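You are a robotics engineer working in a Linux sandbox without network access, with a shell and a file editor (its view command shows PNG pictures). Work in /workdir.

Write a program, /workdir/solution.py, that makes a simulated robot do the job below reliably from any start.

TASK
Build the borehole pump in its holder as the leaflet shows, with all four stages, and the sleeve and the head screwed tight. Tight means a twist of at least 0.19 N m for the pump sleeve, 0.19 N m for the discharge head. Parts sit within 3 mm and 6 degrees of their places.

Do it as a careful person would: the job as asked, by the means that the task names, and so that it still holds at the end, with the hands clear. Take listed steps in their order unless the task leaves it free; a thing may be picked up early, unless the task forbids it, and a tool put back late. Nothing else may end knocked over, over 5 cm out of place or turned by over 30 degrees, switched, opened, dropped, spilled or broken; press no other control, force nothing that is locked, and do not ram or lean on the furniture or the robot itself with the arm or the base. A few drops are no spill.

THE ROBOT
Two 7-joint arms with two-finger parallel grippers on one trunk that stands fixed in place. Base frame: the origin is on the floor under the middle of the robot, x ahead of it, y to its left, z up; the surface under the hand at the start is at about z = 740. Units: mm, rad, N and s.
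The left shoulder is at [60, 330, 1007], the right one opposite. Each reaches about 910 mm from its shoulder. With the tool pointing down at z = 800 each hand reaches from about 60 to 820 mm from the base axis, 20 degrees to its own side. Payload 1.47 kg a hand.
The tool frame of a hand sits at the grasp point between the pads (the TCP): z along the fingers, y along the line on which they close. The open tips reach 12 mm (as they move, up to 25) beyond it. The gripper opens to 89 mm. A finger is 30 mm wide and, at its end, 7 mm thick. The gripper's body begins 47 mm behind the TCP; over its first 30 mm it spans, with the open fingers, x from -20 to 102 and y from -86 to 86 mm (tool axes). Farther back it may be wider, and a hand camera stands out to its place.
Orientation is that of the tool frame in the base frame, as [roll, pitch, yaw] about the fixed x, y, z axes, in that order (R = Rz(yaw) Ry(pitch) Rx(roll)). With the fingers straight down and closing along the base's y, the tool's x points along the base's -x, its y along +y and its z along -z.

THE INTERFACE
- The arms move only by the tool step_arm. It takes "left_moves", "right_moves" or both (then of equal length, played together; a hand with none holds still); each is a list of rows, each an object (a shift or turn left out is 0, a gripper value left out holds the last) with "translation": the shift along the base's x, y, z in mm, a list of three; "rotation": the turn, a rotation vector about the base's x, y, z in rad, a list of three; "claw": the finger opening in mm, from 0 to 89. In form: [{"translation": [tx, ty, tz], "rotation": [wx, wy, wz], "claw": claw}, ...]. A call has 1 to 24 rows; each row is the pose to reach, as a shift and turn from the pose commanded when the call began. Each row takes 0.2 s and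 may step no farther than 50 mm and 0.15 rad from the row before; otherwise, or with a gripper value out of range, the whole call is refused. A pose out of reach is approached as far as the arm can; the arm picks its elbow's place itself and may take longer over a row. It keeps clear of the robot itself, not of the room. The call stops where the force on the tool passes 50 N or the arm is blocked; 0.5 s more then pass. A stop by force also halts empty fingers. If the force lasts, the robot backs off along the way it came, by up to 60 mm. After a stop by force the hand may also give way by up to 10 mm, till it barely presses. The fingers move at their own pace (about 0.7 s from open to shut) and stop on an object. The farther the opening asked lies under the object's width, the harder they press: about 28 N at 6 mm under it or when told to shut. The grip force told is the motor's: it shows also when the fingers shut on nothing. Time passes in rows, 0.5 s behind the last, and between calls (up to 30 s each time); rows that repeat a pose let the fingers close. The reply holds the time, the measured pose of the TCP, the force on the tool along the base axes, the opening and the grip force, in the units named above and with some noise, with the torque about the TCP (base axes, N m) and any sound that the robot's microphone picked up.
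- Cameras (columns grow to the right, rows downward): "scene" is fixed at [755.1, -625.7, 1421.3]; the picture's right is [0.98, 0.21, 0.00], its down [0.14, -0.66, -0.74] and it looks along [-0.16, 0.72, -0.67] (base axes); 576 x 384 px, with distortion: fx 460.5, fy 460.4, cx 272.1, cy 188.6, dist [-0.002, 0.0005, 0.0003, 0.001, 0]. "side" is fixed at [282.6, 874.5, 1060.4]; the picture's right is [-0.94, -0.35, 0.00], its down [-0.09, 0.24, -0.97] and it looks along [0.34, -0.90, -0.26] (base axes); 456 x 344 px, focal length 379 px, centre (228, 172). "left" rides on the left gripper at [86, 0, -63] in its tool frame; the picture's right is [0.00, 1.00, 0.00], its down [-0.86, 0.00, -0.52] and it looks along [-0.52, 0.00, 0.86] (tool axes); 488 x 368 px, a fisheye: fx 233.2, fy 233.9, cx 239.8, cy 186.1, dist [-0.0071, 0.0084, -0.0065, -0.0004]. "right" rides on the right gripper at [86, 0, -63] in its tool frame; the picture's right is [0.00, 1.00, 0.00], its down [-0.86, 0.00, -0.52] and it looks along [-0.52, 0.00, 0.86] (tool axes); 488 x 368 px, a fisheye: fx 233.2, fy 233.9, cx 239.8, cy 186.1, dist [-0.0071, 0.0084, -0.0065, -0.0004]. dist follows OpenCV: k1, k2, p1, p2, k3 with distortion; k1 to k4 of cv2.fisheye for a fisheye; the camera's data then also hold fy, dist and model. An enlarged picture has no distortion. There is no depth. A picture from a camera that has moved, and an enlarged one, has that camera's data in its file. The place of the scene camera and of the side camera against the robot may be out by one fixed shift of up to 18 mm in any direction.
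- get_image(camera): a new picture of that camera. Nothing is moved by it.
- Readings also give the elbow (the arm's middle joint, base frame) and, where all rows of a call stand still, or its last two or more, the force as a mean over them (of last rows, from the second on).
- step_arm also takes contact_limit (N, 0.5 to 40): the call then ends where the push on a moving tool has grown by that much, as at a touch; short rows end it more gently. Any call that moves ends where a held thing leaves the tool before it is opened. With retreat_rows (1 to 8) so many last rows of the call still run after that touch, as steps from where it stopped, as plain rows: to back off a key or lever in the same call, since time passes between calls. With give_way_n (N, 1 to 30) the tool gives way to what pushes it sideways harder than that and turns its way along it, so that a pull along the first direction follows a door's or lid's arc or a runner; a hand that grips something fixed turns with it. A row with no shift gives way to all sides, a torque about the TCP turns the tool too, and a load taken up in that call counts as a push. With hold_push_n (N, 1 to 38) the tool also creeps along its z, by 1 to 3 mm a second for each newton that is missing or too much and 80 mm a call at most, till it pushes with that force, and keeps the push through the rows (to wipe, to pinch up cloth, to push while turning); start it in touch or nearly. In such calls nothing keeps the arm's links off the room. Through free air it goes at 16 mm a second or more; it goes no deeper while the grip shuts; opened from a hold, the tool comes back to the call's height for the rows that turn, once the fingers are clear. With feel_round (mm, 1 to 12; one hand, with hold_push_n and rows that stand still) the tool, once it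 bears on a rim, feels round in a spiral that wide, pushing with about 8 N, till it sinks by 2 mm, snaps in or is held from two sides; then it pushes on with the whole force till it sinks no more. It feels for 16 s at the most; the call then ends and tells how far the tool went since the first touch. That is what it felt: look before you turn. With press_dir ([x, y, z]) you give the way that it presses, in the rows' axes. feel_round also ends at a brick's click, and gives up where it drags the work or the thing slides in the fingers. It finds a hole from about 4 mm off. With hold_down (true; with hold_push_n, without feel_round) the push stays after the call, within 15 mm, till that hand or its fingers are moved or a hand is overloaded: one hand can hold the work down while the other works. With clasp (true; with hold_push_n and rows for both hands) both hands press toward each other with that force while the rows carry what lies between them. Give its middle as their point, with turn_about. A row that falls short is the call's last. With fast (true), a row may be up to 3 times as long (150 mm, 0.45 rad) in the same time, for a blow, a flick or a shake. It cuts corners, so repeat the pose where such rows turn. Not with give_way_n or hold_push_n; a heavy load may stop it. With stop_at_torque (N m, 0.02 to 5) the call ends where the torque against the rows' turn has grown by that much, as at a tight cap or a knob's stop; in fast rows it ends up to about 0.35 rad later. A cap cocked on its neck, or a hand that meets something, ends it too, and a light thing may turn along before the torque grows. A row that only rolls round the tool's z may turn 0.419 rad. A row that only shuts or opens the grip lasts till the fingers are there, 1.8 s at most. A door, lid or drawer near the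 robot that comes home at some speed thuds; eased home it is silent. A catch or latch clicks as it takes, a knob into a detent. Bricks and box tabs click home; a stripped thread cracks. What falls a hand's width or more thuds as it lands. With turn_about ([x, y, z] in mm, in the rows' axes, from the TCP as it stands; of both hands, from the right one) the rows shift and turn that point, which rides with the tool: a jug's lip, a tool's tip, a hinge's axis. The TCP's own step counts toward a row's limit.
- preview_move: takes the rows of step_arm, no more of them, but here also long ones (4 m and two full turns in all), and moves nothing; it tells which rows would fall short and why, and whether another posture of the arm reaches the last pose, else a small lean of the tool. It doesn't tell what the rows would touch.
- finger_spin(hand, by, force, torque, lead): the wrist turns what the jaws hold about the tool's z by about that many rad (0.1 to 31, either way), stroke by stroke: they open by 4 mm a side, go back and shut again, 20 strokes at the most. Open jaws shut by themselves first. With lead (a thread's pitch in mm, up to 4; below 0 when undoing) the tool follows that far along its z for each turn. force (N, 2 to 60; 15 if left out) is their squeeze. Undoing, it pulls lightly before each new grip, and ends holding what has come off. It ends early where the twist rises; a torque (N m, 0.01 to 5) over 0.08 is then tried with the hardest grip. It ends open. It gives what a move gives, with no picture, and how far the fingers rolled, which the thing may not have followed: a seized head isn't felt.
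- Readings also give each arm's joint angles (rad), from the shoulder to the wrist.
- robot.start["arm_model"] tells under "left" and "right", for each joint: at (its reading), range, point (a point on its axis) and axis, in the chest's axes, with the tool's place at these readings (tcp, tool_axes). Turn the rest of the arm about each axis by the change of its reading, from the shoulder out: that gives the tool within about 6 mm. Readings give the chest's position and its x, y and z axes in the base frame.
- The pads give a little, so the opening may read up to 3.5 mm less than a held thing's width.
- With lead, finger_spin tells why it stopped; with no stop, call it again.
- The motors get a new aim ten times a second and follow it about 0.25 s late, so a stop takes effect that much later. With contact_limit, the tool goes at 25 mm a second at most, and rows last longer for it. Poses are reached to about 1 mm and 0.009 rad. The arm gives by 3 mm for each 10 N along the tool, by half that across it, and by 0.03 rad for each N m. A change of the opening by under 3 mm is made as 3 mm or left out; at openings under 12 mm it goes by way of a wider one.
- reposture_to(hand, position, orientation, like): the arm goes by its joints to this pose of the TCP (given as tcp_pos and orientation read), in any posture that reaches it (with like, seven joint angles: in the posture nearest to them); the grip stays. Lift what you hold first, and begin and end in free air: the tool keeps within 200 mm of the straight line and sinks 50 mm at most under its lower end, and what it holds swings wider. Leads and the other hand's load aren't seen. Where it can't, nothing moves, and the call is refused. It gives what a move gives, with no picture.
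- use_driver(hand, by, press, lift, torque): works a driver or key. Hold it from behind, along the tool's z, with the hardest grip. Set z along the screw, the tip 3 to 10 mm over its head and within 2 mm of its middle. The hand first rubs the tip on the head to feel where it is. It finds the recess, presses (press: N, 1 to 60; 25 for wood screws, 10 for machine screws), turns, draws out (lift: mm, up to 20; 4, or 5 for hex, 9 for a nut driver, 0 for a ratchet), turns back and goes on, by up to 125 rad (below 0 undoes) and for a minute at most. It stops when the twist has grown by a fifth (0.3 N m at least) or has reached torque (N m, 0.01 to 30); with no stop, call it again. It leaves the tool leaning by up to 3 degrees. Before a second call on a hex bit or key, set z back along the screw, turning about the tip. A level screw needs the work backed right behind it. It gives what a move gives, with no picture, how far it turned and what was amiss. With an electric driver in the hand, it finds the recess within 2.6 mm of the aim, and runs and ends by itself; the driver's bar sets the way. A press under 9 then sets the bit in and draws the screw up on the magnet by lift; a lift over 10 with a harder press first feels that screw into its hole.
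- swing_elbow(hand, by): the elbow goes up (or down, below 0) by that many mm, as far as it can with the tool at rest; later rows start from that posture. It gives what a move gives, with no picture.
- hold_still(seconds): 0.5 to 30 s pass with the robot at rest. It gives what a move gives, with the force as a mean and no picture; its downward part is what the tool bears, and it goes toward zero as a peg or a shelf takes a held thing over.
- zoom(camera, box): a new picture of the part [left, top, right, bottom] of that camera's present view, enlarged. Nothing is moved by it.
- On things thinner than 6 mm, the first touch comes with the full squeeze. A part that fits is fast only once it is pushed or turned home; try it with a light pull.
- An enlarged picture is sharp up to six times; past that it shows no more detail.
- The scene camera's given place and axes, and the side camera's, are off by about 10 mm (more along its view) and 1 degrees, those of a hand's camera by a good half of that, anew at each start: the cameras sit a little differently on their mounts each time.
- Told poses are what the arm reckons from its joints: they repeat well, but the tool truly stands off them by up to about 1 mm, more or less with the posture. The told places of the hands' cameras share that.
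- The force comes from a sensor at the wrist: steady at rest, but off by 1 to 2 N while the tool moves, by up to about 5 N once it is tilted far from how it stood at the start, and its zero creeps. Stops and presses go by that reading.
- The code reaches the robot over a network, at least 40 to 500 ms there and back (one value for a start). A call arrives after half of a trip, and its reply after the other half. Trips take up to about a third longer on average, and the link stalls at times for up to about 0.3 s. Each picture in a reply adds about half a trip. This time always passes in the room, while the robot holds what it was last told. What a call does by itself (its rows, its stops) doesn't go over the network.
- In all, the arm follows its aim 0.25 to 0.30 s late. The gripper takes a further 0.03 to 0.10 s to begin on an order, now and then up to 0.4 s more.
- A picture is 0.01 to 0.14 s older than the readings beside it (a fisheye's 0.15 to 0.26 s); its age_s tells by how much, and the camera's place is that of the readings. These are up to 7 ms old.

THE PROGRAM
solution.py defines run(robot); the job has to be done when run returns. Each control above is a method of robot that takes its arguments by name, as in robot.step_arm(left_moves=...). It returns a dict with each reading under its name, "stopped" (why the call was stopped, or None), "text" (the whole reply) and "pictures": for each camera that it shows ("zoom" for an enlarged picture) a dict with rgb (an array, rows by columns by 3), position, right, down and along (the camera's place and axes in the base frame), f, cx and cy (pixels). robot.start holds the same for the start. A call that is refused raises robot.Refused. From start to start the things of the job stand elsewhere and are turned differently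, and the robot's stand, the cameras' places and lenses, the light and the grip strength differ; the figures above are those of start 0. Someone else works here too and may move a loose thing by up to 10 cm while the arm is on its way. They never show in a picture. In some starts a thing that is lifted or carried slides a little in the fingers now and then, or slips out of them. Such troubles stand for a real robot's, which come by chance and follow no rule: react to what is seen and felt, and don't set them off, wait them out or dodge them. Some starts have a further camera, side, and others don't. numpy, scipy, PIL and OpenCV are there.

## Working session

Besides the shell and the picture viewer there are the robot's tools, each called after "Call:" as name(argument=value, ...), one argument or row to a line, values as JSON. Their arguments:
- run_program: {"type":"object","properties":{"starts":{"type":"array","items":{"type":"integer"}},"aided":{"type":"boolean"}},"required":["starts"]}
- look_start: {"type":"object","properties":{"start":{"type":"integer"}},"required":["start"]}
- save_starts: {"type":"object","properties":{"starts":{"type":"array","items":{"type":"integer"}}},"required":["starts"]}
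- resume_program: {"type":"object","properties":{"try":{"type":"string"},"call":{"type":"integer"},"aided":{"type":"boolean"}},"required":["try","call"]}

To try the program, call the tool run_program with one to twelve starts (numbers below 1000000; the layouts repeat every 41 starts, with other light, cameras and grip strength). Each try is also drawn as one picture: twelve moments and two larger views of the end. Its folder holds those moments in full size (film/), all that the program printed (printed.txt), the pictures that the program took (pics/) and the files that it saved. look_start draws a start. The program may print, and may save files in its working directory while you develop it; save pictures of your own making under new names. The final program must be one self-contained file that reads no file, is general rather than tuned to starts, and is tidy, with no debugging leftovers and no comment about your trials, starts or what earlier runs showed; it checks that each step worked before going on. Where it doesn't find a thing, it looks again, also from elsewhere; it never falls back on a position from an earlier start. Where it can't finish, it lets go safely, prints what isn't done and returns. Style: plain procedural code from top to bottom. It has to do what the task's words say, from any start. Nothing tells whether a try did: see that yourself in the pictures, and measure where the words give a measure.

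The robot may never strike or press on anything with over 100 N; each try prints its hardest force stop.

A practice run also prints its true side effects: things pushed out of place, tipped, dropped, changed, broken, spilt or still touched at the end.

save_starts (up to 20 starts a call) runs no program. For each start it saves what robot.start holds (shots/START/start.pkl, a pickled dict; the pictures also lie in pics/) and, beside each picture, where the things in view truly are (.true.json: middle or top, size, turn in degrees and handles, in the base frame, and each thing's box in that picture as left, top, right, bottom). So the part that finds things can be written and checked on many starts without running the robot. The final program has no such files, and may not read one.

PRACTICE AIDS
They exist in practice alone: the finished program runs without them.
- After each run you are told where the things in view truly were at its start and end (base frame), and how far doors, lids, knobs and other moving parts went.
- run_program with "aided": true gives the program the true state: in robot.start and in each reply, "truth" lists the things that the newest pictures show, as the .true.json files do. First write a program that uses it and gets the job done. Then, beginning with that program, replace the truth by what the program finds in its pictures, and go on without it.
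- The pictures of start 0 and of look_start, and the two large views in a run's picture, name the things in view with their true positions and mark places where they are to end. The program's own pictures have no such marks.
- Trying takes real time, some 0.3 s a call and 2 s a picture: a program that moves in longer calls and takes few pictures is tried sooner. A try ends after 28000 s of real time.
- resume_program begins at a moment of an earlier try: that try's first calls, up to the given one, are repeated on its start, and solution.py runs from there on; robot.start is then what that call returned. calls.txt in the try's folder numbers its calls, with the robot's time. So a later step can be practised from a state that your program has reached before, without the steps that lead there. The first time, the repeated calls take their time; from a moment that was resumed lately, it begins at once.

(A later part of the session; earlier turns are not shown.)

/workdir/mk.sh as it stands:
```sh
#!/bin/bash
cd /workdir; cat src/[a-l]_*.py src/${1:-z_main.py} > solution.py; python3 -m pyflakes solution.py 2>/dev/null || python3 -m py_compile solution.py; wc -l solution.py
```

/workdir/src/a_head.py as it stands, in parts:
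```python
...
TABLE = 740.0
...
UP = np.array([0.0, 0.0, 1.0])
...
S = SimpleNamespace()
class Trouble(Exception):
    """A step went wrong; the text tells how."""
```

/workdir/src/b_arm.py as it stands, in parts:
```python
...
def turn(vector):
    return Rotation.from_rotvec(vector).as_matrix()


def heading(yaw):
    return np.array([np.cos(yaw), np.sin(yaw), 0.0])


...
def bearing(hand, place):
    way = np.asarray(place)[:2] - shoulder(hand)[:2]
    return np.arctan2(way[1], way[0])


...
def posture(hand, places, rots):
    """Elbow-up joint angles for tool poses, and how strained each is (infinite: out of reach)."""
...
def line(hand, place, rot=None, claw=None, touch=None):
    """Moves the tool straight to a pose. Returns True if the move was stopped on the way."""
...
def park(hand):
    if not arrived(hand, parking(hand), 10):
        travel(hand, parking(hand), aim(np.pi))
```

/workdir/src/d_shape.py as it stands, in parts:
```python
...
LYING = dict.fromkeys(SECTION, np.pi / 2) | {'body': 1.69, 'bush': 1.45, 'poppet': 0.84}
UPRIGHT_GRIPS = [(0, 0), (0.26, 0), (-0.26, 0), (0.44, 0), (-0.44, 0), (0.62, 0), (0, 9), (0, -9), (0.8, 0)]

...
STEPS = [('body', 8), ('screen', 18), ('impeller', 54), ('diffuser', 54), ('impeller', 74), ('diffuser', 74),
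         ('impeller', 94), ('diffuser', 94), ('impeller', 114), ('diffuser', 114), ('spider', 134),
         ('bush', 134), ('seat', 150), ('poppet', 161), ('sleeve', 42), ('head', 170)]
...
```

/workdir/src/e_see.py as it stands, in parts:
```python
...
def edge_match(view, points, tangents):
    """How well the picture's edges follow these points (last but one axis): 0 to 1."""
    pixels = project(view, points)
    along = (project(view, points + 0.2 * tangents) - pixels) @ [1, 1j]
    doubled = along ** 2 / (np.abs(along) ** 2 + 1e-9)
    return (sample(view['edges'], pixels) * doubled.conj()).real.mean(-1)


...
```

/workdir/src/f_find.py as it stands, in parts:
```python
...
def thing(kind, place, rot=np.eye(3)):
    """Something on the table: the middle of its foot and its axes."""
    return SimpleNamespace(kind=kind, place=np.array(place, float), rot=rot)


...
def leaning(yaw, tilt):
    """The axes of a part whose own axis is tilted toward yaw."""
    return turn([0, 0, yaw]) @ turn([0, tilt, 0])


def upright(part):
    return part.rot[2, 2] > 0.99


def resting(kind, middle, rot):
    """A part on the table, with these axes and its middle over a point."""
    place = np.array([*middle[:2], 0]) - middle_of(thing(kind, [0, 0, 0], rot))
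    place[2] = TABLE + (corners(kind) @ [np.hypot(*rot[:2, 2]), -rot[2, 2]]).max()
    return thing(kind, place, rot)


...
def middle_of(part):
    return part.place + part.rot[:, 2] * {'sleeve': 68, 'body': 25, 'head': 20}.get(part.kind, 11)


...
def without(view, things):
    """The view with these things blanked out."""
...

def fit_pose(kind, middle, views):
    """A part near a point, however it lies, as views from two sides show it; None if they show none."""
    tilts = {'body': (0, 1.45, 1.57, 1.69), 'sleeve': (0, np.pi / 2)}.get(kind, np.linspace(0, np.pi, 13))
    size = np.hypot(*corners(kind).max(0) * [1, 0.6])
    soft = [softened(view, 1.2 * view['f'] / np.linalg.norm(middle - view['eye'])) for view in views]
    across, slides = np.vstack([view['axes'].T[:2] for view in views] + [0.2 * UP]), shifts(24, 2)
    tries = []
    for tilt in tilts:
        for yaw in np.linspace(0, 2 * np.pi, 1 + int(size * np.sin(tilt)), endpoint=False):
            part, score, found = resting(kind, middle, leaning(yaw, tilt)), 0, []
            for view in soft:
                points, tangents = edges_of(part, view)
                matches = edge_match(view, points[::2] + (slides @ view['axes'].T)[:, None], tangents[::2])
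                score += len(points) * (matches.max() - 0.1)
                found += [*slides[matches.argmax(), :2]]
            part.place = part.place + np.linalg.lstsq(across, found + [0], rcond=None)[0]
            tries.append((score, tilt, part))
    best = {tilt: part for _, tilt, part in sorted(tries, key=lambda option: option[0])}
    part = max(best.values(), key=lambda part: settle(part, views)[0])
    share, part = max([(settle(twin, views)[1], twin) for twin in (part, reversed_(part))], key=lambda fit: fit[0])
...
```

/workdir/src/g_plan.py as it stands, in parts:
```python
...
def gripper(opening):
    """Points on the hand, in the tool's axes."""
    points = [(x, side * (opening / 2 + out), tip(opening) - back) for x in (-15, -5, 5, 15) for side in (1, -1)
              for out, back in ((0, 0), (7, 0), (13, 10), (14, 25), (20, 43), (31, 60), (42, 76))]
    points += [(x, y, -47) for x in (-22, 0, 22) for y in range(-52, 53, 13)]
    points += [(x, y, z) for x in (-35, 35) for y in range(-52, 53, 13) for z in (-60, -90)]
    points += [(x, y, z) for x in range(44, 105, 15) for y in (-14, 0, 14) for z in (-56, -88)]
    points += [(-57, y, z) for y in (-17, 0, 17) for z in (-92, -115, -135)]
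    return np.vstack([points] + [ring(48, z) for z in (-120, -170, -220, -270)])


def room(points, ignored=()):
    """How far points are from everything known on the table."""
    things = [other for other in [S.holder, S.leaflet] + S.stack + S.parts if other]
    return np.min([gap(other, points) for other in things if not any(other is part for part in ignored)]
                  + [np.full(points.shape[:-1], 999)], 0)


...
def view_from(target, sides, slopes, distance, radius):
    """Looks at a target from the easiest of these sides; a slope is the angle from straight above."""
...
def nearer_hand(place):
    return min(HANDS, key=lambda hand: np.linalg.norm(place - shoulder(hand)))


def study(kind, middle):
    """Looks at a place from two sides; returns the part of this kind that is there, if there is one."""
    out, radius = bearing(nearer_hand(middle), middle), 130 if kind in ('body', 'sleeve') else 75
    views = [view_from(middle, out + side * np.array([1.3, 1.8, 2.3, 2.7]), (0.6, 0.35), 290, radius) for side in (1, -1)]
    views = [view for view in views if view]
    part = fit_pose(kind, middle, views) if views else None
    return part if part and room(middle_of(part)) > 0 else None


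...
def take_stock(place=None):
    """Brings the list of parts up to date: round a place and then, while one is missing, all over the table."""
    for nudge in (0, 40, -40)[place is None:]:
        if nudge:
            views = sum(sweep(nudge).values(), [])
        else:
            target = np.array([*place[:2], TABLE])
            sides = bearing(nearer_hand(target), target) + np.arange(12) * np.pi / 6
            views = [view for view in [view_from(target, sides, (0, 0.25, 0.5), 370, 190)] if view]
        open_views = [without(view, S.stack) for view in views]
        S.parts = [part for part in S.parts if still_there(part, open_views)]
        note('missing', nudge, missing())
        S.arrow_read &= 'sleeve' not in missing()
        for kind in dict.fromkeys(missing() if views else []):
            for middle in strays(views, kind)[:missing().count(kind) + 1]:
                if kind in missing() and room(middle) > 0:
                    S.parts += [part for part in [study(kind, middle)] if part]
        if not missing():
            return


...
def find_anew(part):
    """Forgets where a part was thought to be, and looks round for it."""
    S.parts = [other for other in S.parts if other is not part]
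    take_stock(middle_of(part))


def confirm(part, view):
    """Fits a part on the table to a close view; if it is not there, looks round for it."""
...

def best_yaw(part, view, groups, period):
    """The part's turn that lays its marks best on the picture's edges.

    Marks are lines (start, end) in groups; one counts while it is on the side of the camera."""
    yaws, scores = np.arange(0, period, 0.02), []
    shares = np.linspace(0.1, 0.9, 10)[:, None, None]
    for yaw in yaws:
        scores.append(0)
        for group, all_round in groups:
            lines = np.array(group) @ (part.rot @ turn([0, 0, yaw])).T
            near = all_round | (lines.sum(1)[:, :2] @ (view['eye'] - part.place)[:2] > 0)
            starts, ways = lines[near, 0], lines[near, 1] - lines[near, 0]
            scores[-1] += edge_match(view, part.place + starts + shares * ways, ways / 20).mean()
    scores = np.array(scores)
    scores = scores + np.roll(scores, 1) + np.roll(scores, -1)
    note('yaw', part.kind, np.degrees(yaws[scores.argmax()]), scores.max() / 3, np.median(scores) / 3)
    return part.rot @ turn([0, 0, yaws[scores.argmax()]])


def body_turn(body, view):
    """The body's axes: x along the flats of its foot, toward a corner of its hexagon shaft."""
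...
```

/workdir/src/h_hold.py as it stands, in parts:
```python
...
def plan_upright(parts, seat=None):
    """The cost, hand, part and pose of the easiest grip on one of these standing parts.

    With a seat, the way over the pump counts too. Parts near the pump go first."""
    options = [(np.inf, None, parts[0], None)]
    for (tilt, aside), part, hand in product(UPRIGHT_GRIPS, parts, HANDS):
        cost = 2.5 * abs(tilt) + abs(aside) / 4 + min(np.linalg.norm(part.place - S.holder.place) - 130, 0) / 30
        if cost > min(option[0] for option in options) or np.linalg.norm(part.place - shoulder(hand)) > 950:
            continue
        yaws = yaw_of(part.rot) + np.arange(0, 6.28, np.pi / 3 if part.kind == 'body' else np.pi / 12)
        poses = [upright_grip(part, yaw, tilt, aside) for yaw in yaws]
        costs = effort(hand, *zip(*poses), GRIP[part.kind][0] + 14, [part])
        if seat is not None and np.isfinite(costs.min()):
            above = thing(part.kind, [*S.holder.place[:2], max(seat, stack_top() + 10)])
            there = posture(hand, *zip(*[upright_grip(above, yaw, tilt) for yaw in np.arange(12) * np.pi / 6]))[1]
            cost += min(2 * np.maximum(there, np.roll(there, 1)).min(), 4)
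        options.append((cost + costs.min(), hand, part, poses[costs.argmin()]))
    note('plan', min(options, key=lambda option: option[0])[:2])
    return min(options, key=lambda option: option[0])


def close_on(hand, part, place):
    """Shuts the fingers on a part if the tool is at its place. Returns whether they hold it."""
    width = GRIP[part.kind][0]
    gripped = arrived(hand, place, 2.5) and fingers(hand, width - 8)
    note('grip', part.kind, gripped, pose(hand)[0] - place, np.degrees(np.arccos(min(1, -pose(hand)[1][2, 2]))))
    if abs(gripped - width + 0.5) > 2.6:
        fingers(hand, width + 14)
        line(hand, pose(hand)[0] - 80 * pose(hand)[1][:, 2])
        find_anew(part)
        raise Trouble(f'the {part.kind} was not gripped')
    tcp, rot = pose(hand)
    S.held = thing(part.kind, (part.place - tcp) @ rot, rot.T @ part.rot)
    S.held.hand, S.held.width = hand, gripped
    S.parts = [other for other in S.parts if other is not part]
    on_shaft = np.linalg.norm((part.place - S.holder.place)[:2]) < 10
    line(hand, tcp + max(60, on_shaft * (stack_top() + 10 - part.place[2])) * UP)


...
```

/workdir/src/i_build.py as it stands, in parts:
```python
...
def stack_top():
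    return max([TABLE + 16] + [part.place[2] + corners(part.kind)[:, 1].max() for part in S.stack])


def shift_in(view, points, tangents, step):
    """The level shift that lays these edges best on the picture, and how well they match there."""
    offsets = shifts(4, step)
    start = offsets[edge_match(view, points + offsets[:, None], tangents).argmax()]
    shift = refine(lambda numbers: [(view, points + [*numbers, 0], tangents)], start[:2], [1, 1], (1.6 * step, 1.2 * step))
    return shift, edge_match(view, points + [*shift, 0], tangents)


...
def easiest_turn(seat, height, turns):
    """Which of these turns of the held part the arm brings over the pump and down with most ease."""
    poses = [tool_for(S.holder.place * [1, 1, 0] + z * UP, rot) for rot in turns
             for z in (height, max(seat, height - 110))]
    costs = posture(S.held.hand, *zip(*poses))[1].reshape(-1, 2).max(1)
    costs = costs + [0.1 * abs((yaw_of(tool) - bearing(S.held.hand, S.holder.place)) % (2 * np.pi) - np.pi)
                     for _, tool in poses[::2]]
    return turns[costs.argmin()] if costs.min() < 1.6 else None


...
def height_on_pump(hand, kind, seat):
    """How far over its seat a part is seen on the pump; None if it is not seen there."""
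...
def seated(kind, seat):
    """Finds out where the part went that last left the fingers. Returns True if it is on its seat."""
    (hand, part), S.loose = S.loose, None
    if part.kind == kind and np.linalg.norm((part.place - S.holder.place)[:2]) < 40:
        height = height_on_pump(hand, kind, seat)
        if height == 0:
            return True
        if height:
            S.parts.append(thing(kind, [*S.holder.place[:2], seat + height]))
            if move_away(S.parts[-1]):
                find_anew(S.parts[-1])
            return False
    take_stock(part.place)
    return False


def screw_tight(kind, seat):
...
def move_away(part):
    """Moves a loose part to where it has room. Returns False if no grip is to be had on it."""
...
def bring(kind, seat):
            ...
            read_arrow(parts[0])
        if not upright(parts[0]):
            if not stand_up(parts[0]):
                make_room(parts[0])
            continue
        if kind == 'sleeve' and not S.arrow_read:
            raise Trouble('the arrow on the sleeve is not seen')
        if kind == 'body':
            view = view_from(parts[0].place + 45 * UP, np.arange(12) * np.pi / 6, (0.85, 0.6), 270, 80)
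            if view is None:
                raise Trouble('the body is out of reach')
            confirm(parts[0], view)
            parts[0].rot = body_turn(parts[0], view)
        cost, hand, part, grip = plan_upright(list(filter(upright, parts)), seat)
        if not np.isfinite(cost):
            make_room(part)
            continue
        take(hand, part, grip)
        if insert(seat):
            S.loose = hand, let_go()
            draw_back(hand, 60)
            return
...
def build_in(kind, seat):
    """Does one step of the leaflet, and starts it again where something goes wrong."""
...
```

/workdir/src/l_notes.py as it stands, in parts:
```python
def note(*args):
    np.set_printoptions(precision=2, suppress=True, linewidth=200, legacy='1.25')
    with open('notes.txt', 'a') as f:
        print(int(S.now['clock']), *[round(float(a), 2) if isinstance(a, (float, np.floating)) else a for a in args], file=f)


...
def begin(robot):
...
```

```bash
cd /workdir; d=runs/045_start231; cat $d/notes.txt | cut -c1-200 | head -70; ls $d/pics | wc -l; grep -h "lower screen\|grip screen" runs/04[0-5]*/notes.txt | cut -c1-150
```

```text
55 mount right [-5.24 -0.7   2.37 -0.72  1.25 -1.24] [571.21 178.11 740.  ] [0.95 0.85 0.91 0.94 0.96]
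79 mount left [-4.69 -1.68 -7.32 -0.23  0.57 -0.56] [571.15 179.21 740.  ] [0.96 0.89 0.75 0.89 0.87]
79 [('seat', 0.92), ('impeller', 0.91), ('head', 0.89), ('poppet', 0.89), ('screen', 0.87), ('impeller', 0.86), ('diffuser', 0.85), ('spider', 0.83), ('impeller', 0.82), ('diffuser', 0.82), ('impeller
94 locate body 0.74 0.76 [-0.8   0.37  0.  ]
94 yaw body 66.46 2.07 0.57
94 plan (0.0, 'left')
102 locate body 0.81 0.79 [ 0.09 -0.49  0.  ]
107 grip body 10.1 [ 0.41 -0.38  0.49] 0.3
113 held body [-0.13 -0.02  0.    0.  ] [ 0.63 -0.03 -0.87 -0.01] [0.73 0.75]
113 TRUTH body [-0.61  0.13 -0.3 ] tilt 0 0.4 yaw 0.3
113 axis holder [ 0.83 -0.79] 0.91 None
118 lower body False 0.2 [-0.31  0.35  0.2 ] [0.0, 0.5, -4.0]
123 seated body 0.0 0.75 0.75 0.46
123 plan (-0.09232137287020757, 'left')
129 locate screen 0.58 0.59 [-1.33 -0.64  0.  ]
135 grip screen 56.8 [ 0.23  0.84 -0.4 ] 0.15
143 held screen [-1.02  0.11 -0.01  0.  ] [-0.13 -0.01 -1.28  0.  ] [0.88 0.89]
143 TRUTH screen [-0.64 -0.19  0.1 ] tilt 1 0.31 yaw 11.52
143 axis tip [ 0.37 -0.21] 0.97
150 lower screen False 0.4 [0.42 0.42 0.4 ] [-0.4, 0.0, -0.3]
154 seated screen 4.0 0.37 0.36 0.33
154 missing 0 ['screen']
183 missing 40 ['screen']
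183 stray screen 236.0 -170.0 0.32
183 stray screen 236.0 -434.0 0.31
183 stray screen 820.0 202.0 0.3
183 stray screen 712.0 88.0 0.25
183 stray screen 238.0 644.0 0.25
183 stray screen 958.0 212.0 0.19
183 stray screen 510.0 28.0 0.18
183 stray screen 500.0 -72.0 0.17
183 stray screen 610.0 128.0 0.08
183 stray screen 602.0 234.0 0.08
183 stray screen 534.0 232.0 0.08
183 stray screen 526.0 138.0 0.07
196 pose screen 0.41 [ 198.37 -165.57  779.48] 127.8
214 pose screen 0.32 [ 204.86 -438.06  749.71] 56.53
249 missing -40 ['screen']
249 stray screen 796.0 166.0 0.27
249 stray screen 238.0 564.0 0.23
249 stray screen 710.0 86.0 0.23
249 stray screen 500.0 -74.0 0.22
249 stray screen 916.0 192.0 0.19
249 stray screen 958.0 188.0 0.19
249 stray screen 854.0 184.0 0.19
249 stray screen 508.0 24.0 0.17
249 stray screen 604.0 232.0 0.08
249 stray screen 608.0 126.0 0.07
249 stray screen 548.0 120.0 0.06
249 stray screen 534.0 230.0 0.06
254 pose screen 0.39 [782.5  172.57 787.81] 123.43
273 pose screen 0.3 [210.18 558.66 750.11] 50.88
306 missing 40 ['screen']
306 stray screen 818.0 200.0 0.3
306 stray screen 708.0 84.0 0.24
306 stray screen 958.0 210.0 0.2
306 stray screen 506.0 26.0 0.18
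306 stray screen 500.0 -72.0 0.17
306 stray screen 744.0 -12.0 0.17
306 stray screen 608.0 128.0 0.09
306 stray screen 604.0 234.0 0.08
306 stray screen 534.0 232.0 0.08
306 stray screen 528.0 130.0 0.07
321 pose screen 0.25 [717.28  73.96 775.33] 127.09
357 missing -40 ['screen']
357 stray screen 788.0 168.0 0.28
357 stray screen 500.0 -74.0 0.23
357 stray screen 702.0 74.0 0.23
357 stray screen 916.0 192.0 0.2
357 stray screen 506.0 22.0 0.17
212
213 grip screen 57.7 [0.35 0.05 0.1 ] 0.32
229 lower screen False 1.5 [ 0.95 -0.03  1.5 ] [0.1, 0.2, -0.6]
137 grip screen 57.6 [-0.13  0.27  0.1 ] 0.15
153 lower screen False 0.0 [-0.07  0.18  0.  ] [0.2, -0.1, -0.2]
157 grip screen 50.0 [ 0.26  0.12 -0.3 ] 0.15
198 grip screen 58.0 [ 0.24  0.14 -0.3 ] 0.12
211 lower screen False 1.5 [0.1  0.09 1.5 ] [0.2, 0.0, -0.2]
150 grip screen 58.1 [ 0.52 -0.06  0.3 ] 0.09
165 lower screen False 0.8 [-0.5  -0.24  0.8 ] [0.3, 0.0, -0.2]
355 grip screen 57.6 [ 0.06  0.07 -0.3 ] 0.03
369 lower screen False 1.5 [0.48 0.11 1.5 ] [0.3, -0.3, -0.2]
170 grip screen 57.7 [-0.12  0.35 -0.2 ] 0.02
183 lower screen False 0.2 [0.05 0.43 0.2 ] [-0.6, -0.2, -0.1]
157 grip screen 56.8 [ 0.38 -0.3   0.2 ] 0.09
170 lower screen False 0.8 [0.26 0.44 0.8 ] [-0.2, 0.3, -0.5]
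166 grip screen 58.1 [-0.21  0.13 -0.  ] 0.02
181 lower screen False 0.9 [-0.11  0.87  0.9 ] [0.3, -0.5, -0.5]
203 grip screen 57.6 [0.91 0.47 0.6 ] 0.24
217 lower screen False -0.1 [-0.5  -0.48 -0.1 ] [0.6, 0.5, -0.7]
151 grip screen 57.1 [ 0.11 -0.05 -0.3 ] 0.38
165 lower screen False -0.3 [-0.22  0.23 -0.3 ] [0.0, 0.1, -0.6]
131 grip screen 57.2 [-0.05 -0.31  0.2 ] 0.12
145 lower screen False 0.7 [0.35 0.2  0.7 ] [-0.1, 0.1, -0.5]
231 grip screen 57.2 [-0.02  0.21 -0.3 ] 0.12
244 lower screen False 1.3 [-0.23  0.14  1.3 ] [-0.1, -0.2, -0.3]
131 grip screen 58.0 [ 0.22 -0.63  0.7 ] 0.15
145 lower screen False 0.8 [-0.11  0.66  0.8 ] [-0.1, -0.4, -0.5]
131 grip screen 57.2 [-0.02  0.35  0.8 ] 0.09
145 lower screen False 0.9 [-0.08 -0.15  0.9 ] [-0.2, 0.1, -0.6]
150 grip screen 57.3 [ 0.04 -0.13  0.4 ] 0.43
166 lower screen False -0.09 [-0.01 -0.02 -0.09] [0.0, -0.1, -0.4]
182 grip screen 57.6 [1.63 0.02 0.9 ] 0.09
200 lower screen False 1.0 [ 0.1  -0.26  1.  ] [0.0, 0.0, -0.2]
159 grip screen 56.8 [ 0.01  0.4  -0.  ] 0.02
175 lower screen False 0.3 [-0.06 -0.18  0.3 ] [-0.3, -0.4, -0.5]
303 grip screen 57.6 [-0.11  0.1  -0.1 ] 0.4
318 lower screen False 0.3 [-0.17  0.05  0.3 ] [0.0, -0.3, -0.4]
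145 grip screen 57.7 [ 0.07  0.7  -0.5 ] 0.06
161 lower screen False 0.8 [ 0.3  -0.42  0.8 ] [0.0, -0.1, -0.3]
135 grip screen 56.8 [ 0.23  0.84 -0.4 ] 0.15
150 lower screen False 0.4 [0.42 0.42 0.4 ] [-0.4, 0.0, -0.3]
154 grip screen 57.8 [-0.12  0.1  -0.2 ] 0.49
213 grip screen 57.8 [ 0.01 -0.02 -0.3 ] 0.15
226 lower screen False 1.2 [ 0.03 -0.11  1.2 ] [0.2, -0.1, -0.1]
144 grip screen 57.7 [ 0.36 -0.87  0.9 ] 0.15
158 lower screen False 1.3 [-0.17 -0.12  1.3 ] [0.2, 0.1, 0.0]
156 grip screen 57.6 [-0.23  0.06 -0.68] 14.9
170 lower screen False 0.1 [ 0.24 -0.49  0.1 ] [-0.1, 0.1, 0.5]
144 grip screen 57.7 [ 0.5   0.12 -0.  ] 0.39
159 lower screen False 0.6 [0.06 0.06 0.6 ] [0.0, -0.1, -0.5]
```

View /workdir/runs/045_start231/film.png

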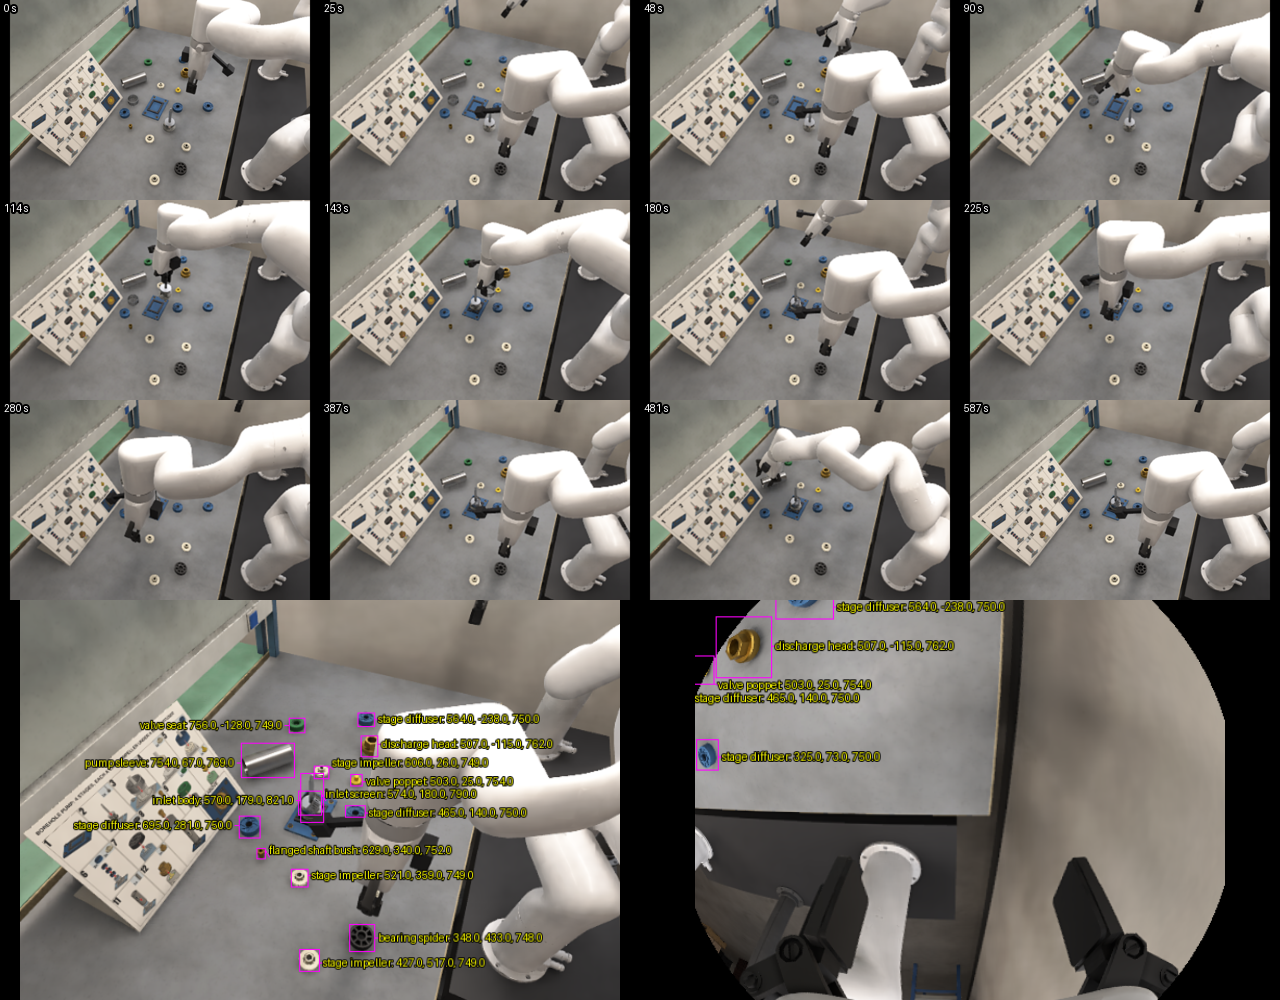

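```bash
cd /workdir; cp -r src tmp/src_ctx7; python3 - <<'EOF'
import re
def sub(f,a,b):
    s=open(f).read(); assert s.count(a)==1,(f,a,s.count(a)); open(f,'w').write(s.replace(a,b))
# gripper: dense palm line
sub('src/g_plan.py',"""    points += [(x, y, -47) for x in (-22, 0, 22) for y in range(-52, 53, 13)]
""","""    points += [(x, y, -47) for x in (-22, 0, 22) for y in range(-52, 53, 13)]
    points += [(x, 0, -47) for x in range(-16, 105, 8)]
""")
# two views
sub('src/g_plan.py','''def study(kind, middle):
    """Looks at a place from two sides; returns the part of this kind that is there, if there is one."""
    out, radius = bearing(nearer_hand(middle), middle), 130 if kind in ('body', 'sleeve') else 75
    views = [view_from(middle, out + side * np.array([1.3, 1.8, 2.3, 2.7]), (0.6, 0.35), 290, radius) for side in (1, -1)]
    views = [view for view in views if view]
    part = fit_pose(kind, middle, views) if views else None
    return part if part and room(middle_of(part)) > 0 else None
''','''def side_views(target, slopes, distance, radius):
    """Views of a target from its left and from its right, as far as the arms reach."""
    out = bearing(nearer_hand(target), target)
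    views = [view_from(target, out + side * np.array([1.3, 1.8, 2.3, 2.7]), slopes, distance, radius)
             for side in (1, -1)]
    return [view for view in views if view]


def study(kind, middle, lift=0):
    """The part of this kind near a point, however it lies about lift over the table; None if there is none."""
    views = side_views(middle, (0.6, 0.35), 290, 130 if kind in ('body', 'sleeve') else 75)
    views = [dict(view, edges=view['edges'] * without(view, [S.leaflet])['free']) for view in views]
    return fit_pose(kind, middle, views, lift) if views else None
''')
sub('src/g_plan.py',"""                    S.parts += [part for part in [study(kind, middle)] if part]
""","""                    S.parts += [part for part in [study(kind, middle)] if part and room(middle_of(part)) > 0]
""")
sub('src/f_find.py',"def fit_pose(kind, middle, views):","def fit_pose(kind, middle, views, lift):")
sub('src/f_find.py',"""            part, score, found = resting(kind, middle, leaning(yaw, tilt)), 0, []
""","""            part, score, found = resting(kind, middle, leaning(yaw, tilt)), 0, []
            part.place[2] += lift
""")
s=open('src/g_plan.py').read()
i=s.index('def best_yaw')
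s=s[:i]+'''def mark_scores(part, view, groups, yaws):
    """How well the part's marks lie on the picture's edges at each of these turns.

    Marks are lines (start, end) in groups; unless a group shows all round, its near lines count."""
    scores, shares = np.zeros(len(yaws)), np.linspace(0.1, 0.9, 10)[:, None, None]
    for (i, yaw), (group, all_round) in product(enumerate(yaws), groups):
        lines = np.array(group) @ (part.rot @ turn([0, 0, yaw])).T
        near = all_round | (lines.sum(1)[:, :2] @ (view['eye'] - part.place)[:2] > 0)
        starts, ways = lines[near, 0], lines[near, 1] - lines[near, 0]
        scores[i] += edge_match(view, part.place + starts + shares * ways, ways / 20).mean()
    note('yaw', part.kind, np.degrees(yaws[scores.argmax()]), scores.max(), np.median(scores))
    return scores + np.roll(scores, 1) + np.roll(scores, -1)


def read_turn(body):
    """Looks at the body and turns its axes: x along the flats of its foot, toward a corner of its shaft."""
    shaft = [[5.77 * heading(k * np.pi / 3) + z * UP for z in (52, 122)] for k in range(6)]
    ribs = [[23.6 * heading((k + 0.5) * np.pi / 2 + side) + z * UP for z in (13, 30)]
            for k in range(4) for side in (-0.106, 0.106)]
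    flats = [[(-18, y, 0), (18, y, 0)] for y in (-22, 22)]
    flats += [[(x, y, 0), (x, y, 8)] for x in (-18.1, 18.1) for y in (-22, 22)]
    yaws, scores = np.arange(0, np.pi, 0.02), []
    for view in side_views(body.place + 45 * UP, (0.85, 0.6), 270, 80):
        confirm(body, view)
        scores.append(mark_scores(body, view, [(shaft, False), (ribs, False), (flats, False)], yaws))
    if not scores:
        raise Trouble('the body is out of reach')
    body.rot = body.rot @ turn([0, 0, yaws[sum(scores).argmax()]])


def bore_turn(impeller, view):
    """The impeller's axes: x toward a corner of its hexagon bore."""
    bore = [[6.1 * heading(angle) + 19 * UP for angle in np.array([k, k + 1]) * np.pi / 3] for k in range(6)]
    yaws = np.arange(0, np.pi / 3, 0.02)
    return impeller.rot @ turn([0, 0, yaws[mark_scores(impeller, view, [(bore, True)], yaws).argmax()]])
'''
open('src/g_plan.py','w').write(s)
sub('src/i_build.py',"""            view = view_from(parts[0].place + 45 * UP, np.arange(12) * np.pi / 6, (0.85, 0.6), 270, 80)
            if view is None:
                raise Trouble('the body is out of reach')
            confirm(parts[0], view)
            parts[0].rot = body_turn(parts[0], view)
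""","""            read_turn(parts[0])
""")
sub('src/i_build.py','''        height = height_on_pump(hand, kind, seat)
        if height == 0:
            return True
        if height:
            S.parts.append(thing(kind, [*S.holder.place[:2], seat + height]))
            if move_away(S.parts[-1]):
                find_anew(S.parts[-1])
            return False
''','''        height = height_on_pump(hand, kind, seat)
        found = thing(kind, [*S.holder.place[:2], seat + (15 if height is None else height)])
        if height is None:
            found = study(kind, middle_of(found), found.place[2] - TABLE)
        if found and on_pump(found, 15) and found.place[2] > seat - 3:
            if upright(found) and found.place[2] < seat + 3 and on_pump(found, 3):
                return True
            S.parts.append(found)
            if move_away(found):
                find_anew(S.parts[-1])
            return False
''')
sub('src/i_build.py',"""    if part.kind == kind and np.linalg.norm((part.place - S.holder.place)[:2]) < 40:
""","""    if part.kind == kind and on_pump(part, 40):
""")
sub('src/i_build.py','''def shift_in(''','''def on_pump(part, within):
    return np.linalg.norm((part.place - S.holder.place)[:2]) < within


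def shift_in(''')
sub('src/h_hold.py',"""    on_shaft = np.linalg.norm((part.place - S.holder.place)[:2]) < 10
    line(hand, tcp + max(60, on_shaft * (stack_top() + 10 - part.place[2])) * UP)
""","""    line(hand, tcp + max(60, on_pump(part, 20) * (stack_top() + 20 - part.place[2])) * UP)
""")
sub('src/h_hold.py',"""    With a seat, the way over the pump counts too. Parts near the pump go first.\"\"\"
    options = [(np.inf, None, parts[0], None)]
""","""    With a seat, the way over the pump counts too: only a tilted hand gets the screen down past the
    shaft. Parts near the pump go first.\"\"\"
    options, liked = [(np.inf, None, parts[0], None)], 0.85 * (seat is not None and parts[0].kind == 'screen')
""")
sub('src/h_hold.py',"cost = 2.5 * abs(tilt) +","cost = 2.5 * abs(tilt - liked) +")
sub('src/d_shape.py',"(0.8, 0)]","(0.85, 0)]")
sub('src/i_build.py',"""    costs = posture(S.held.hand, *zip(*poses))[1].reshape(-1, 2).max(1)
""","""    costs = posture(S.held.hand, *zip(*poses))[1]
    costs[[room(tcp + gripper(60) @ tool.T, [S.holder] + S.stack).min() < 5 for tcp, tool in poses]] = np.inf
    costs = costs.reshape(-1, 2).max(1)
""")
EOF
./mk.sh
```

```text
1569 solution.py
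```

```bash
cd /workdir; cat > src/y_off.py <<'EOF'


true_axis, true_plan, OFF = sight_axis, plan_upright, {'screen': 2.5}


def sight_axis(hand, view):
    off = OFF.pop(S.held.kind, 0) * heading(S.now['clock'] * 7.3)[:2]
    note('INJECT', off)
    return true_axis(hand, view) + off


def plan_upright(parts, seat=None):
    return true_plan(parts, None if parts[0].kind == 'screen' and 'screen' in OFF else seat)


def run(robot):
    try:
        begin(robot)
        for kind, seat in STEPS[len(S.stack):2]:
            build_in(kind, TABLE + seat)
        print('done')
    except (Trouble, robot.Refused) as trouble:
        print(f'Stopped: {trouble}.')
    park('left')
    park('right')
EOF
./mk.sh y_off.py; cat last.sh
```

```text
1579 solution.py
ls -d /workdir/runs/* | sort -V | tail -${1:-1}
```

Call:
run_program(
  starts=[231,237,238,239],
  aided=true,
)

```text
start 231: the program ran to its end; ended at 201 s after 147 calls; force stops 0; side effects: none; picture: runs/047_start231/film.png
truly, at the start (base frame, mm): inlet body middle [464.0, 261.0, 813.0], turned -114.0 degrees; inlet screen middle [696.0, 189.0, 752.0], turned -12.0 degrees; stage impeller middle [357.0, 329.0, 749.0], turned 53.0 degrees; stage diffuser middle [695.0, 281.0, 750.0], turned -41.0 degrees; stage impeller middle [427.0, 517.0, 749.0], turned -17.0 degrees; stage diffuser middle [564.0, -238.0, 750.0], turned -21.0 degrees; stage impeller middle [606.0, 26.0, 749.0], turned -170.0 degrees; stage diffuser middle [325.0, 73.0, 750.0], turned 91.0 degrees; stage impeller middle [521.0, 359.0, 749.0], turned -125.0 degrees; stage diffuser middle [465.0, 140.0, 750.0], turned -1.0 degrees; bearing spider middle [348.0, 433.0, 748.0], turned 151.0 degrees; flanged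 shaft bush middle [629.0, 340.0, 752.0], turned 147.0 degrees; valve seat middle [756.0, -128.0, 749.0], turned 12.0 degrees; valve poppet middle [503.0, 25.0, 754.0], turned -157.0 degrees; pump sleeve middle [754.0, 67.0, 769.0], turned -41.0 degrees; discharge head middle [507.0, -115.0, 762.0], turned -147.0 degrees
truly, at the end (base frame, mm): inlet body middle [570.0, 179.0, 821.0], turned -89.0 degrees; inlet screen middle [569.0, 179.0, 770.0], turned 67.0 degrees; stage impeller middle [357.0, 329.0, 749.0], turned 53.0 degrees; stage diffuser middle [695.0, 281.0, 750.0], turned -41.0 degrees; stage impeller middle [427.0, 517.0, 749.0], turned -17.0 degrees; stage diffuser middle [564.0, -238.0, 750.0], turned -21.0 degrees; stage impeller middle [606.0, 26.0, 749.0], turned -170.0 degrees; stage diffuser middle [325.0, 73.0, 750.0], turned 91.0 degrees; stage impeller middle [521.0, 359.0, 749.0], turned -125.0 degrees; stage diffuser middle [465.0, 140.0, 750.0], turned -1.0 degrees; bearing spider middle [348.0, 433.0, 748.0], turned 151.0 degrees; flanged shaft bush middle [629.0, 340.0, 752.0], turned 147.0 degrees; valve seat middle [756.0, -128.0, 749.0], turned 12.0 degrees; valve poppet middle [503.0, 25.0, 754.0], turned -157.0 degrees; pump sleeve middle [754.0, 67.0, 769.0], turned -41.0 degrees; discharge head middle [507.0, -115.0, 762.0], turned -147.0 degrees
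Trying again: the screen was not gripped.
done

start 237: the program ran to its end; ended at 162 s after 123 calls; force stops 0; side effects: none; picture: runs/047_start237/film.png
truly, at the start (base frame, mm): inlet body middle [597.0, 207.0, 813.0], turned 179.0 degrees; inlet screen middle [648.0, 111.0, 752.0], turned 179.0 degrees; stage impeller middle [645.0, 369.0, 749.0], turned -141.0 degrees; stage diffuser middle [608.0, -69.0, 750.0], turned 122.0 degrees; stage impeller middle [681.0, 294.0, 749.0], turned -65.0 degrees; stage diffuser middle [475.0, -58.0, 750.0], turned -180.0 degrees; stage impeller middle [476.0, 43.0, 749.0], turned -167.0 degrees; stage diffuser middle [668.0, -178.0, 750.0], turned 132.0 degrees; stage impeller middle [564.0, 312.0, 749.0], turned -65.0 degrees; stage diffuser middle [563.0, -253.0, 750.0], turned 146.0 degrees; bearing spider middle [457.0, 245.0, 748.0], turned 177.0 degrees; flanged shaft bush middle [495.0, 302.0, 752.0], turned 131.0 degrees; valve seat middle [521.0, -139.0, 749.0], turned 154.0 degrees; valve poppet middle [891.0, -103.0, 754.0], turned -116.0 degrees; pump sleeve middle [405.0, -289.0, 769.0], turned -3.0 degrees; discharge head middle [706.0, 11.0, 762.0], turned -143.0 degrees
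truly, at the end (base frame, mm): inlet body middle [570.0, 80.0, 821.0], turned 90.0 degrees; inlet screen middle [570.0, 81.0, 770.0], turned 154.0 degrees; stage impeller middle [645.0, 369.0, 749.0], turned -141.0 degrees; stage diffuser middle [608.0, -69.0, 750.0], turned 122.0 degrees; stage impeller middle [681.0, 294.0, 749.0], turned -65.0 degrees; stage diffuser middle [475.0, -58.0, 750.0], turned -180.0 degrees; stage impeller middle [476.0, 43.0, 749.0], turned -167.0 degrees; stage diffuser middle [668.0, -178.0, 750.0], turned 132.0 degrees; stage impeller middle [564.0, 312.0, 749.0], turned -65.0 degrees; stage diffuser middle [563.0, -253.0, 750.0], turned 146.0 degrees; bearing spider middle [457.0, 245.0, 748.0], turned 177.0 degrees; flanged shaft bush middle [495.0, 302.0, 752.0], turned 131.0 degrees; valve seat middle [521.0, -139.0, 749.0], turned 154.0 degrees; valve poppet middle [891.0, -103.0, 754.0], turned -116.0 degrees; pump sleeve middle [405.0, -289.0, 769.0], turned -3.0 degrees; discharge head middle [706.0, 11.0, 762.0], turned -143.0 degrees
done

start 238: the program ran to its end; ended at 197 s after 122 calls; force stops 0; side effects: none; picture: runs/047_start238/film.png
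truly, at the start (base frame, mm): inlet body middle [684.0, 174.0, 813.0], turned -124.0 degrees; inlet screen middle [600.0, 289.0, 752.0], turned -124.0 degrees; stage impeller middle [720.0, 377.0, 749.0], turned 111.0 degrees; stage diffuser middle [502.0, -169.0, 750.0], turned -45.0 degrees; stage impeller middle [486.0, 94.0, 749.0], turned 171.0 degrees; stage diffuser middle [588.0, -174.0, 750.0], turned 6.0 degrees; stage impeller middle [578.0, 187.0, 749.0], turned -154.0 degrees; stage diffuser middle [512.0, -75.0, 750.0], turned 94.0 degrees; stage impeller middle [467.0, 438.0, 749.0], turned 82.0 degrees; stage diffuser middle [474.0, 191.0, 750.0], turned -18.0 degrees; bearing spider middle [585.0, 414.0, 748.0], turned 128.0 degrees; flanged shaft bush middle [514.0, 317.0, 752.0], turned -90.0 degrees; valve seat middle [612.0, -72.0, 749.0], turned 75.0 degrees; valve poppet middle [654.0, 85.0, 754.0], turned -51.0 degrees; pump sleeve middle [780.0, -115.0, 769.0], turned 27.0 degrees; discharge head middle [604.0, -285.0, 762.0], turned 69.0 degrees
truly, at the end (base frame, mm): inlet body middle [570.0, 80.0, 821.0], turned -90.0 degrees; inlet screen middle [570.0, 80.0, 770.0], turned -42.0 degrees; stage impeller middle [720.0, 377.0, 749.0], turned 111.0 degrees; stage diffuser middle [502.0, -169.0, 750.0], turned -45.0 degrees; stage impeller middle [486.0, 94.0, 749.0], turned 171.0 degrees; stage diffuser middle [588.0, -174.0, 750.0], turned 6.0 degrees; stage impeller middle [578.0, 187.0, 749.0], turned -154.0 degrees; stage diffuser middle [512.0, -75.0, 750.0], turned 94.0 degrees; stage impeller middle [467.0, 438.0, 749.0], turned 82.0 degrees; stage diffuser middle [474.0, 191.0, 750.0], turned -18.0 degrees; bearing spider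 middle [585.0, 414.0, 748.0], turned 128.0 degrees; flanged shaft bush middle [514.0, 317.0, 752.0], turned -90.0 degrees; valve seat middle [612.0, -72.0, 749.0], turned 75.0 degrees; valve poppet middle [654.0, 85.0, 754.0], turned -51.0 degrees; pump sleeve middle [780.0, -115.0, 769.0], turned 27.0 degrees; discharge head middle [604.0, -285.0, 762.0], turned 69.0 degrees
done

start 239: the program ran to its end; ended at 229 s after 149 calls; force stops 0; side effects: none; picture: runs/047_start239/film.png
truly, at the start (base frame, mm): inlet body middle [721.0, 158.0, 813.0], turned 3.0 degrees; inlet screen middle [442.0, -104.0, 752.0], turned -170.0 degrees; stage impeller middle [643.0, -32.0, 749.0], turned -176.0 degrees; stage diffuser middle [540.0, -164.0, 750.0], turned 23.0 degrees; stage impeller middle [354.0, 104.0, 749.0], turned 123.0 degrees; stage diffuser middle [554.0, -260.0, 750.0], turned 44.0 degrees; stage impeller middle [389.0, 17.0, 749.0], turned 147.0 degrees; stage diffuser middle [429.0, -249.0, 750.0], turned 107.0 degrees; stage impeller middle [724.0, 13.0, 749.0], turned 85.0 degrees; stage diffuser middle [883.0, -161.0, 750.0], turned 11.0 degrees; bearing spider middle [601.0, 120.0, 748.0], turned 143.0 degrees; flanged shaft bush middle [521.0, 318.0, 752.0], turned 39.0 degrees; valve seat middle [666.0, -142.0, 749.0], turned 8.0 degrees; valve poppet middle [618.0, -331.0, 754.0], turned 62.0 degrees; pump sleeve middle [754.0, -146.0, 769.0], turned -6.0 degrees; discharge head middle [347.0, -159.0, 762.0], turned -76.0 degrees
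truly, at the end (base frame, mm): inlet body middle [570.0, -20.0, 821.0], turned -90.0 degrees; inlet screen middle [570.0, -20.0, 770.0], turned -51.0 degrees; stage impeller middle [643.0, -32.0, 749.0], turned -176.0 degrees; stage diffuser middle [540.0, -164.0, 750.0], turned 23.0 degrees; stage impeller middle [354.0, 104.0, 749.0], turned 123.0 degrees; stage diffuser middle [554.0, -260.0, 750.0], turned 44.0 degrees; stage impeller middle [389.0, 17.0, 749.0], turned 147.0 degrees; stage diffuser middle [429.0, -249.0, 750.0], turned 107.0 degrees; stage impeller middle [724.0, 13.0, 749.0], turned 85.0 degrees; stage diffuser middle [883.0, -161.0, 750.0], turned 11.0 degrees; bearing spider middle [601.0, 120.0, 748.0], turned 143.0 degrees; flanged shaft bush middle [521.0, 318.0, 752.0], turned 39.0 degrees; valve seat middle [666.0, -142.0, 749.0], turned 8.0 degrees; valve poppet middle [618.0, -331.0, 754.0], turned 62.0 degrees; pump sleeve middle [754.0, -146.0, 769.0], turned -6.0 degrees; discharge head middle [347.0, -159.0, 762.0], turned -76.0 degrees
Trying again: the screen was not gripped.
done
```

```bash
cd /workdir; for s in 231 237 238 239; do echo == $s; grep -v "stray\|mount\|\[('" runs/047_start$s/notes.txt | cut -c1-150; done
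```

```text
== 231
100 locate body 0.74 0.75 [ 0.74 -0.16  0.  ]
100 yaw body 66.46 2.09 0.56
100 locate body 0.75 0.77 [-0.37  0.75  0.  ]
100 yaw body 66.46 2.09 0.71
100 plan (0.0, 'left')
106 locate body 0.8 0.81 [-0.43 -0.59  0.  ]
111 grip body 10.1 [ 0.56 -0.19 -0.11] 0.23
119 held body [-0.85 -0.56 -0.    0.  ] [-0.56 -0.58 -0.76  0.  ] [0.76 0.74]
119 TRUTH body [-0.02 -0.54  0.1 ] tilt 0 0.08 yaw 0.53
119 INJECT [ 0. -0.]
119 axis holder [ 0.83 -1.07] 0.92 None
125 lower body False 0.8 [-0.44  0.04  0.8 ] [-0.1, 0.7, -3.8]
129 seated body 1.0 0.79 0.79 0.46
129 plan (-0.09285531817259737, 'left')
136 locate screen 0.55 0.55 [-1.13 -0.08  0.  ]
139 grip screen False [ 0.53 -0.42  2.6 ] 0.02
149 missing 0 ['screen']
163 pose screen 0.78 [697.12 188.01 753.42] 179.54
163 TROUBLE the screen was not gripped
163 plan (-0.12442341424330626, 'left')
172 locate screen 0.56 0.55 [-0.    0.99  0.  ]
177 grip screen 56.8 [0.18 0.22 0.2 ] 0.02
185 held screen [-0.93 -0.2  -0.    0.  ] [ 0.08 -0.34 -1.45  0.  ] [0.87 0.91]
185 TRUTH screen [ 0.6  -0.33  0.2 ] tilt 0 0.07 yaw 12.34
185 INJECT [ 1.69 -1.84]
185 axis tip [-0.15  0.09] 0.98
192 lower screen False 1.0 [-0.78  0.66  1.  ] [0.0, 0.1, -0.3]
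197 seated screen 5.0 0.64 0.64 0.53
== 237
98 locate body 0.69 0.71 [-0.32  0.17  0.  ]
98 yaw body 178.76 1.66 0.52
98 locate body 0.76 0.76 [0.11 0.07 0.  ]
98 yaw body 177.62 1.87 0.59
98 plan (0.0, 'left')
105 locate body 0.85 0.83 [-0.04 -0.42  0.  ]
110 grip body 10.0 [ 0.25  0.29 -0.51] 0.12
118 held body [ 1.01  0.27 -0.    0.  ] [ 0.44  0.32 -0.46  0.01] [0.76 0.8 ]
118 TRUTH body [-0.46  0.96 -0.4 ] tilt 1 0.0 yaw -0.45
118 INJECT [0. 0.]
118 axis holder [-0.13 -0.26] 0.92 None
122 lower body False 0.4 [0.01 0.41 0.4 ] [0.2, 0.2, -3.8]
127 seated body 1.0 0.81 0.81 0.46
127 plan (-1.539312371700636, 'left')
133 locate screen 0.76 0.73 [-0.08 -0.5   0.  ]
139 grip screen 58.0 [-0.52  0.4  -0.3 ] 0.21
147 held screen [ 0.42 -0.27  0.    0.  ] [ 0.78 -0.27 -0.54 -0.01] [0.89 0.9 ]
147 TRUTH screen [-0.17  0.71  0.2 ] tilt 0 0.23 yaw 0.98
147 INJECT [ 2.07 -1.4 ]
147 axis tip [0.37 0.02] 0.97
153 lower screen False 0.1 [0.25 0.3  0.1 ] [0.2, 0.5, -0.3]
158 seated screen 2.0 0.62 0.62 0.49
== 238
122 locate body 0.71 0.71 [-1.62 -0.45  0.  ]
122 yaw body 57.3 1.92 0.6
122 locate body 0.72 0.74 [0.55 0.35 0.  ]
122 yaw body 56.15 1.67 0.68
122 plan (0.0, 'left')
129 locate body 0.79 0.78 [-0.56 -0.02  0.  ]
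136 grip body 9.9 [ 0.03 -0.27 -0.11] 0.21
144 held body [ 1.    0.3  -0.01  0.  ] [ 1.56 -0.02  2.47 -0.02] [0.64 0.78]
144 TRUTH body [ 0.14 -0.24  3.7 ] tilt 0 0.42 yaw -0.22
144 INJECT [-0.  0.]
144 axis holder [ 0.24 -0.12] 0.89 None
150 lower body True 3.8 [ 0.78 -0.31  3.8 ] [-0.4, -0.9, -2.2]
156 seated body 0.0 0.75 0.75 0.46
156 plan (0.0, 'left')
164 locate screen 0.57 0.6 [ 0.19 -0.85  0.  ]
171 grip screen 58.0 [ 0.91 -0.05  0.9 ] 0.12
180 held screen [-0.07 -1.02  0.    0.  ] [ 0.47 -0.98 -0.94 -0.  ] [0.83 0.84]
180 TRUTH screen [0.86 0.19 0.3 ] tilt 0 0.21 yaw 4.23
180 INJECT [-1.62  1.91]
180 axis tip [ 0.46 -0.1 ] 0.97
187 lower screen False 0.6 [-0.3   0.07  0.6 ] [-0.1, 0.3, -0.6]
192 seated screen 4.0 0.6 0.58 0.52
== 239
108 locate body 0.71 0.72 [ 0.48 -0.47  0.  ]
108 yaw body 3.44 1.7 0.66
108 locate body 0.68 0.67 [0.12 1.21 0.  ]
108 yaw body 2.29 1.69 0.59
108 plan (0.26878151098305336, 'left')
117 locate body 0.83 0.84 [-0.9  -0.68  0.  ]
124 grip body 10.0 [ 0.39  0.15 -0.11] 0.19
132 held body [-1.69 -0.15  0.    0.  ] [-0.62 -0.02 -1.63 -0.01] [0.76 0.75]
132 TRUTH body [ 0.68  0.02 -0.2 ] tilt 1 0.17 yaw -0.01
132 INJECT [-0.  0.]
132 axis holder [0.7  0.35] 0.9 None
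138 lower body False 0.29 [0.08 0.18 0.29] [0.0, -0.1, -4.0]
143 seated body 3.0 0.8 0.77 0.47
143 plan (0.0, 'left')
151 locate screen 0.66 0.65 [-1.29 -0.6   0.  ]
156 grip screen 49.6 [-0.21 -0.3   0.8 ] 0.27
168 missing 0 ['screen']
184 pose screen 0.79 [361.06 -56.54 751.08] 0.44
184 TROUBLE the screen was not gripped
184 plan (0.0, 'left')
198 locate screen 0.71 0.73 [ 1.36 -0.88  0.  ]
204 grip screen 58.0 [-0.62  0.02 -0.2 ] 0.29
213 held screen [-0.31  0.18  0.    0.  ] [ 0.97  0.04 -1.72 -0.  ] [0.75 0.82]
213 TRUTH screen [1.16 0.58 0.1 ] tilt 0 0.12 yaw -3.56
213 INJECT [ 1.04 -2.27]
213 axis tip [0.23 0.55] 0.97
219 lower screen False 1.0 [-0.03 -0.46  1.  ] [0.1, -0.1, -0.3]
224 seated screen 5.0 0.6 0.57 0.51
```

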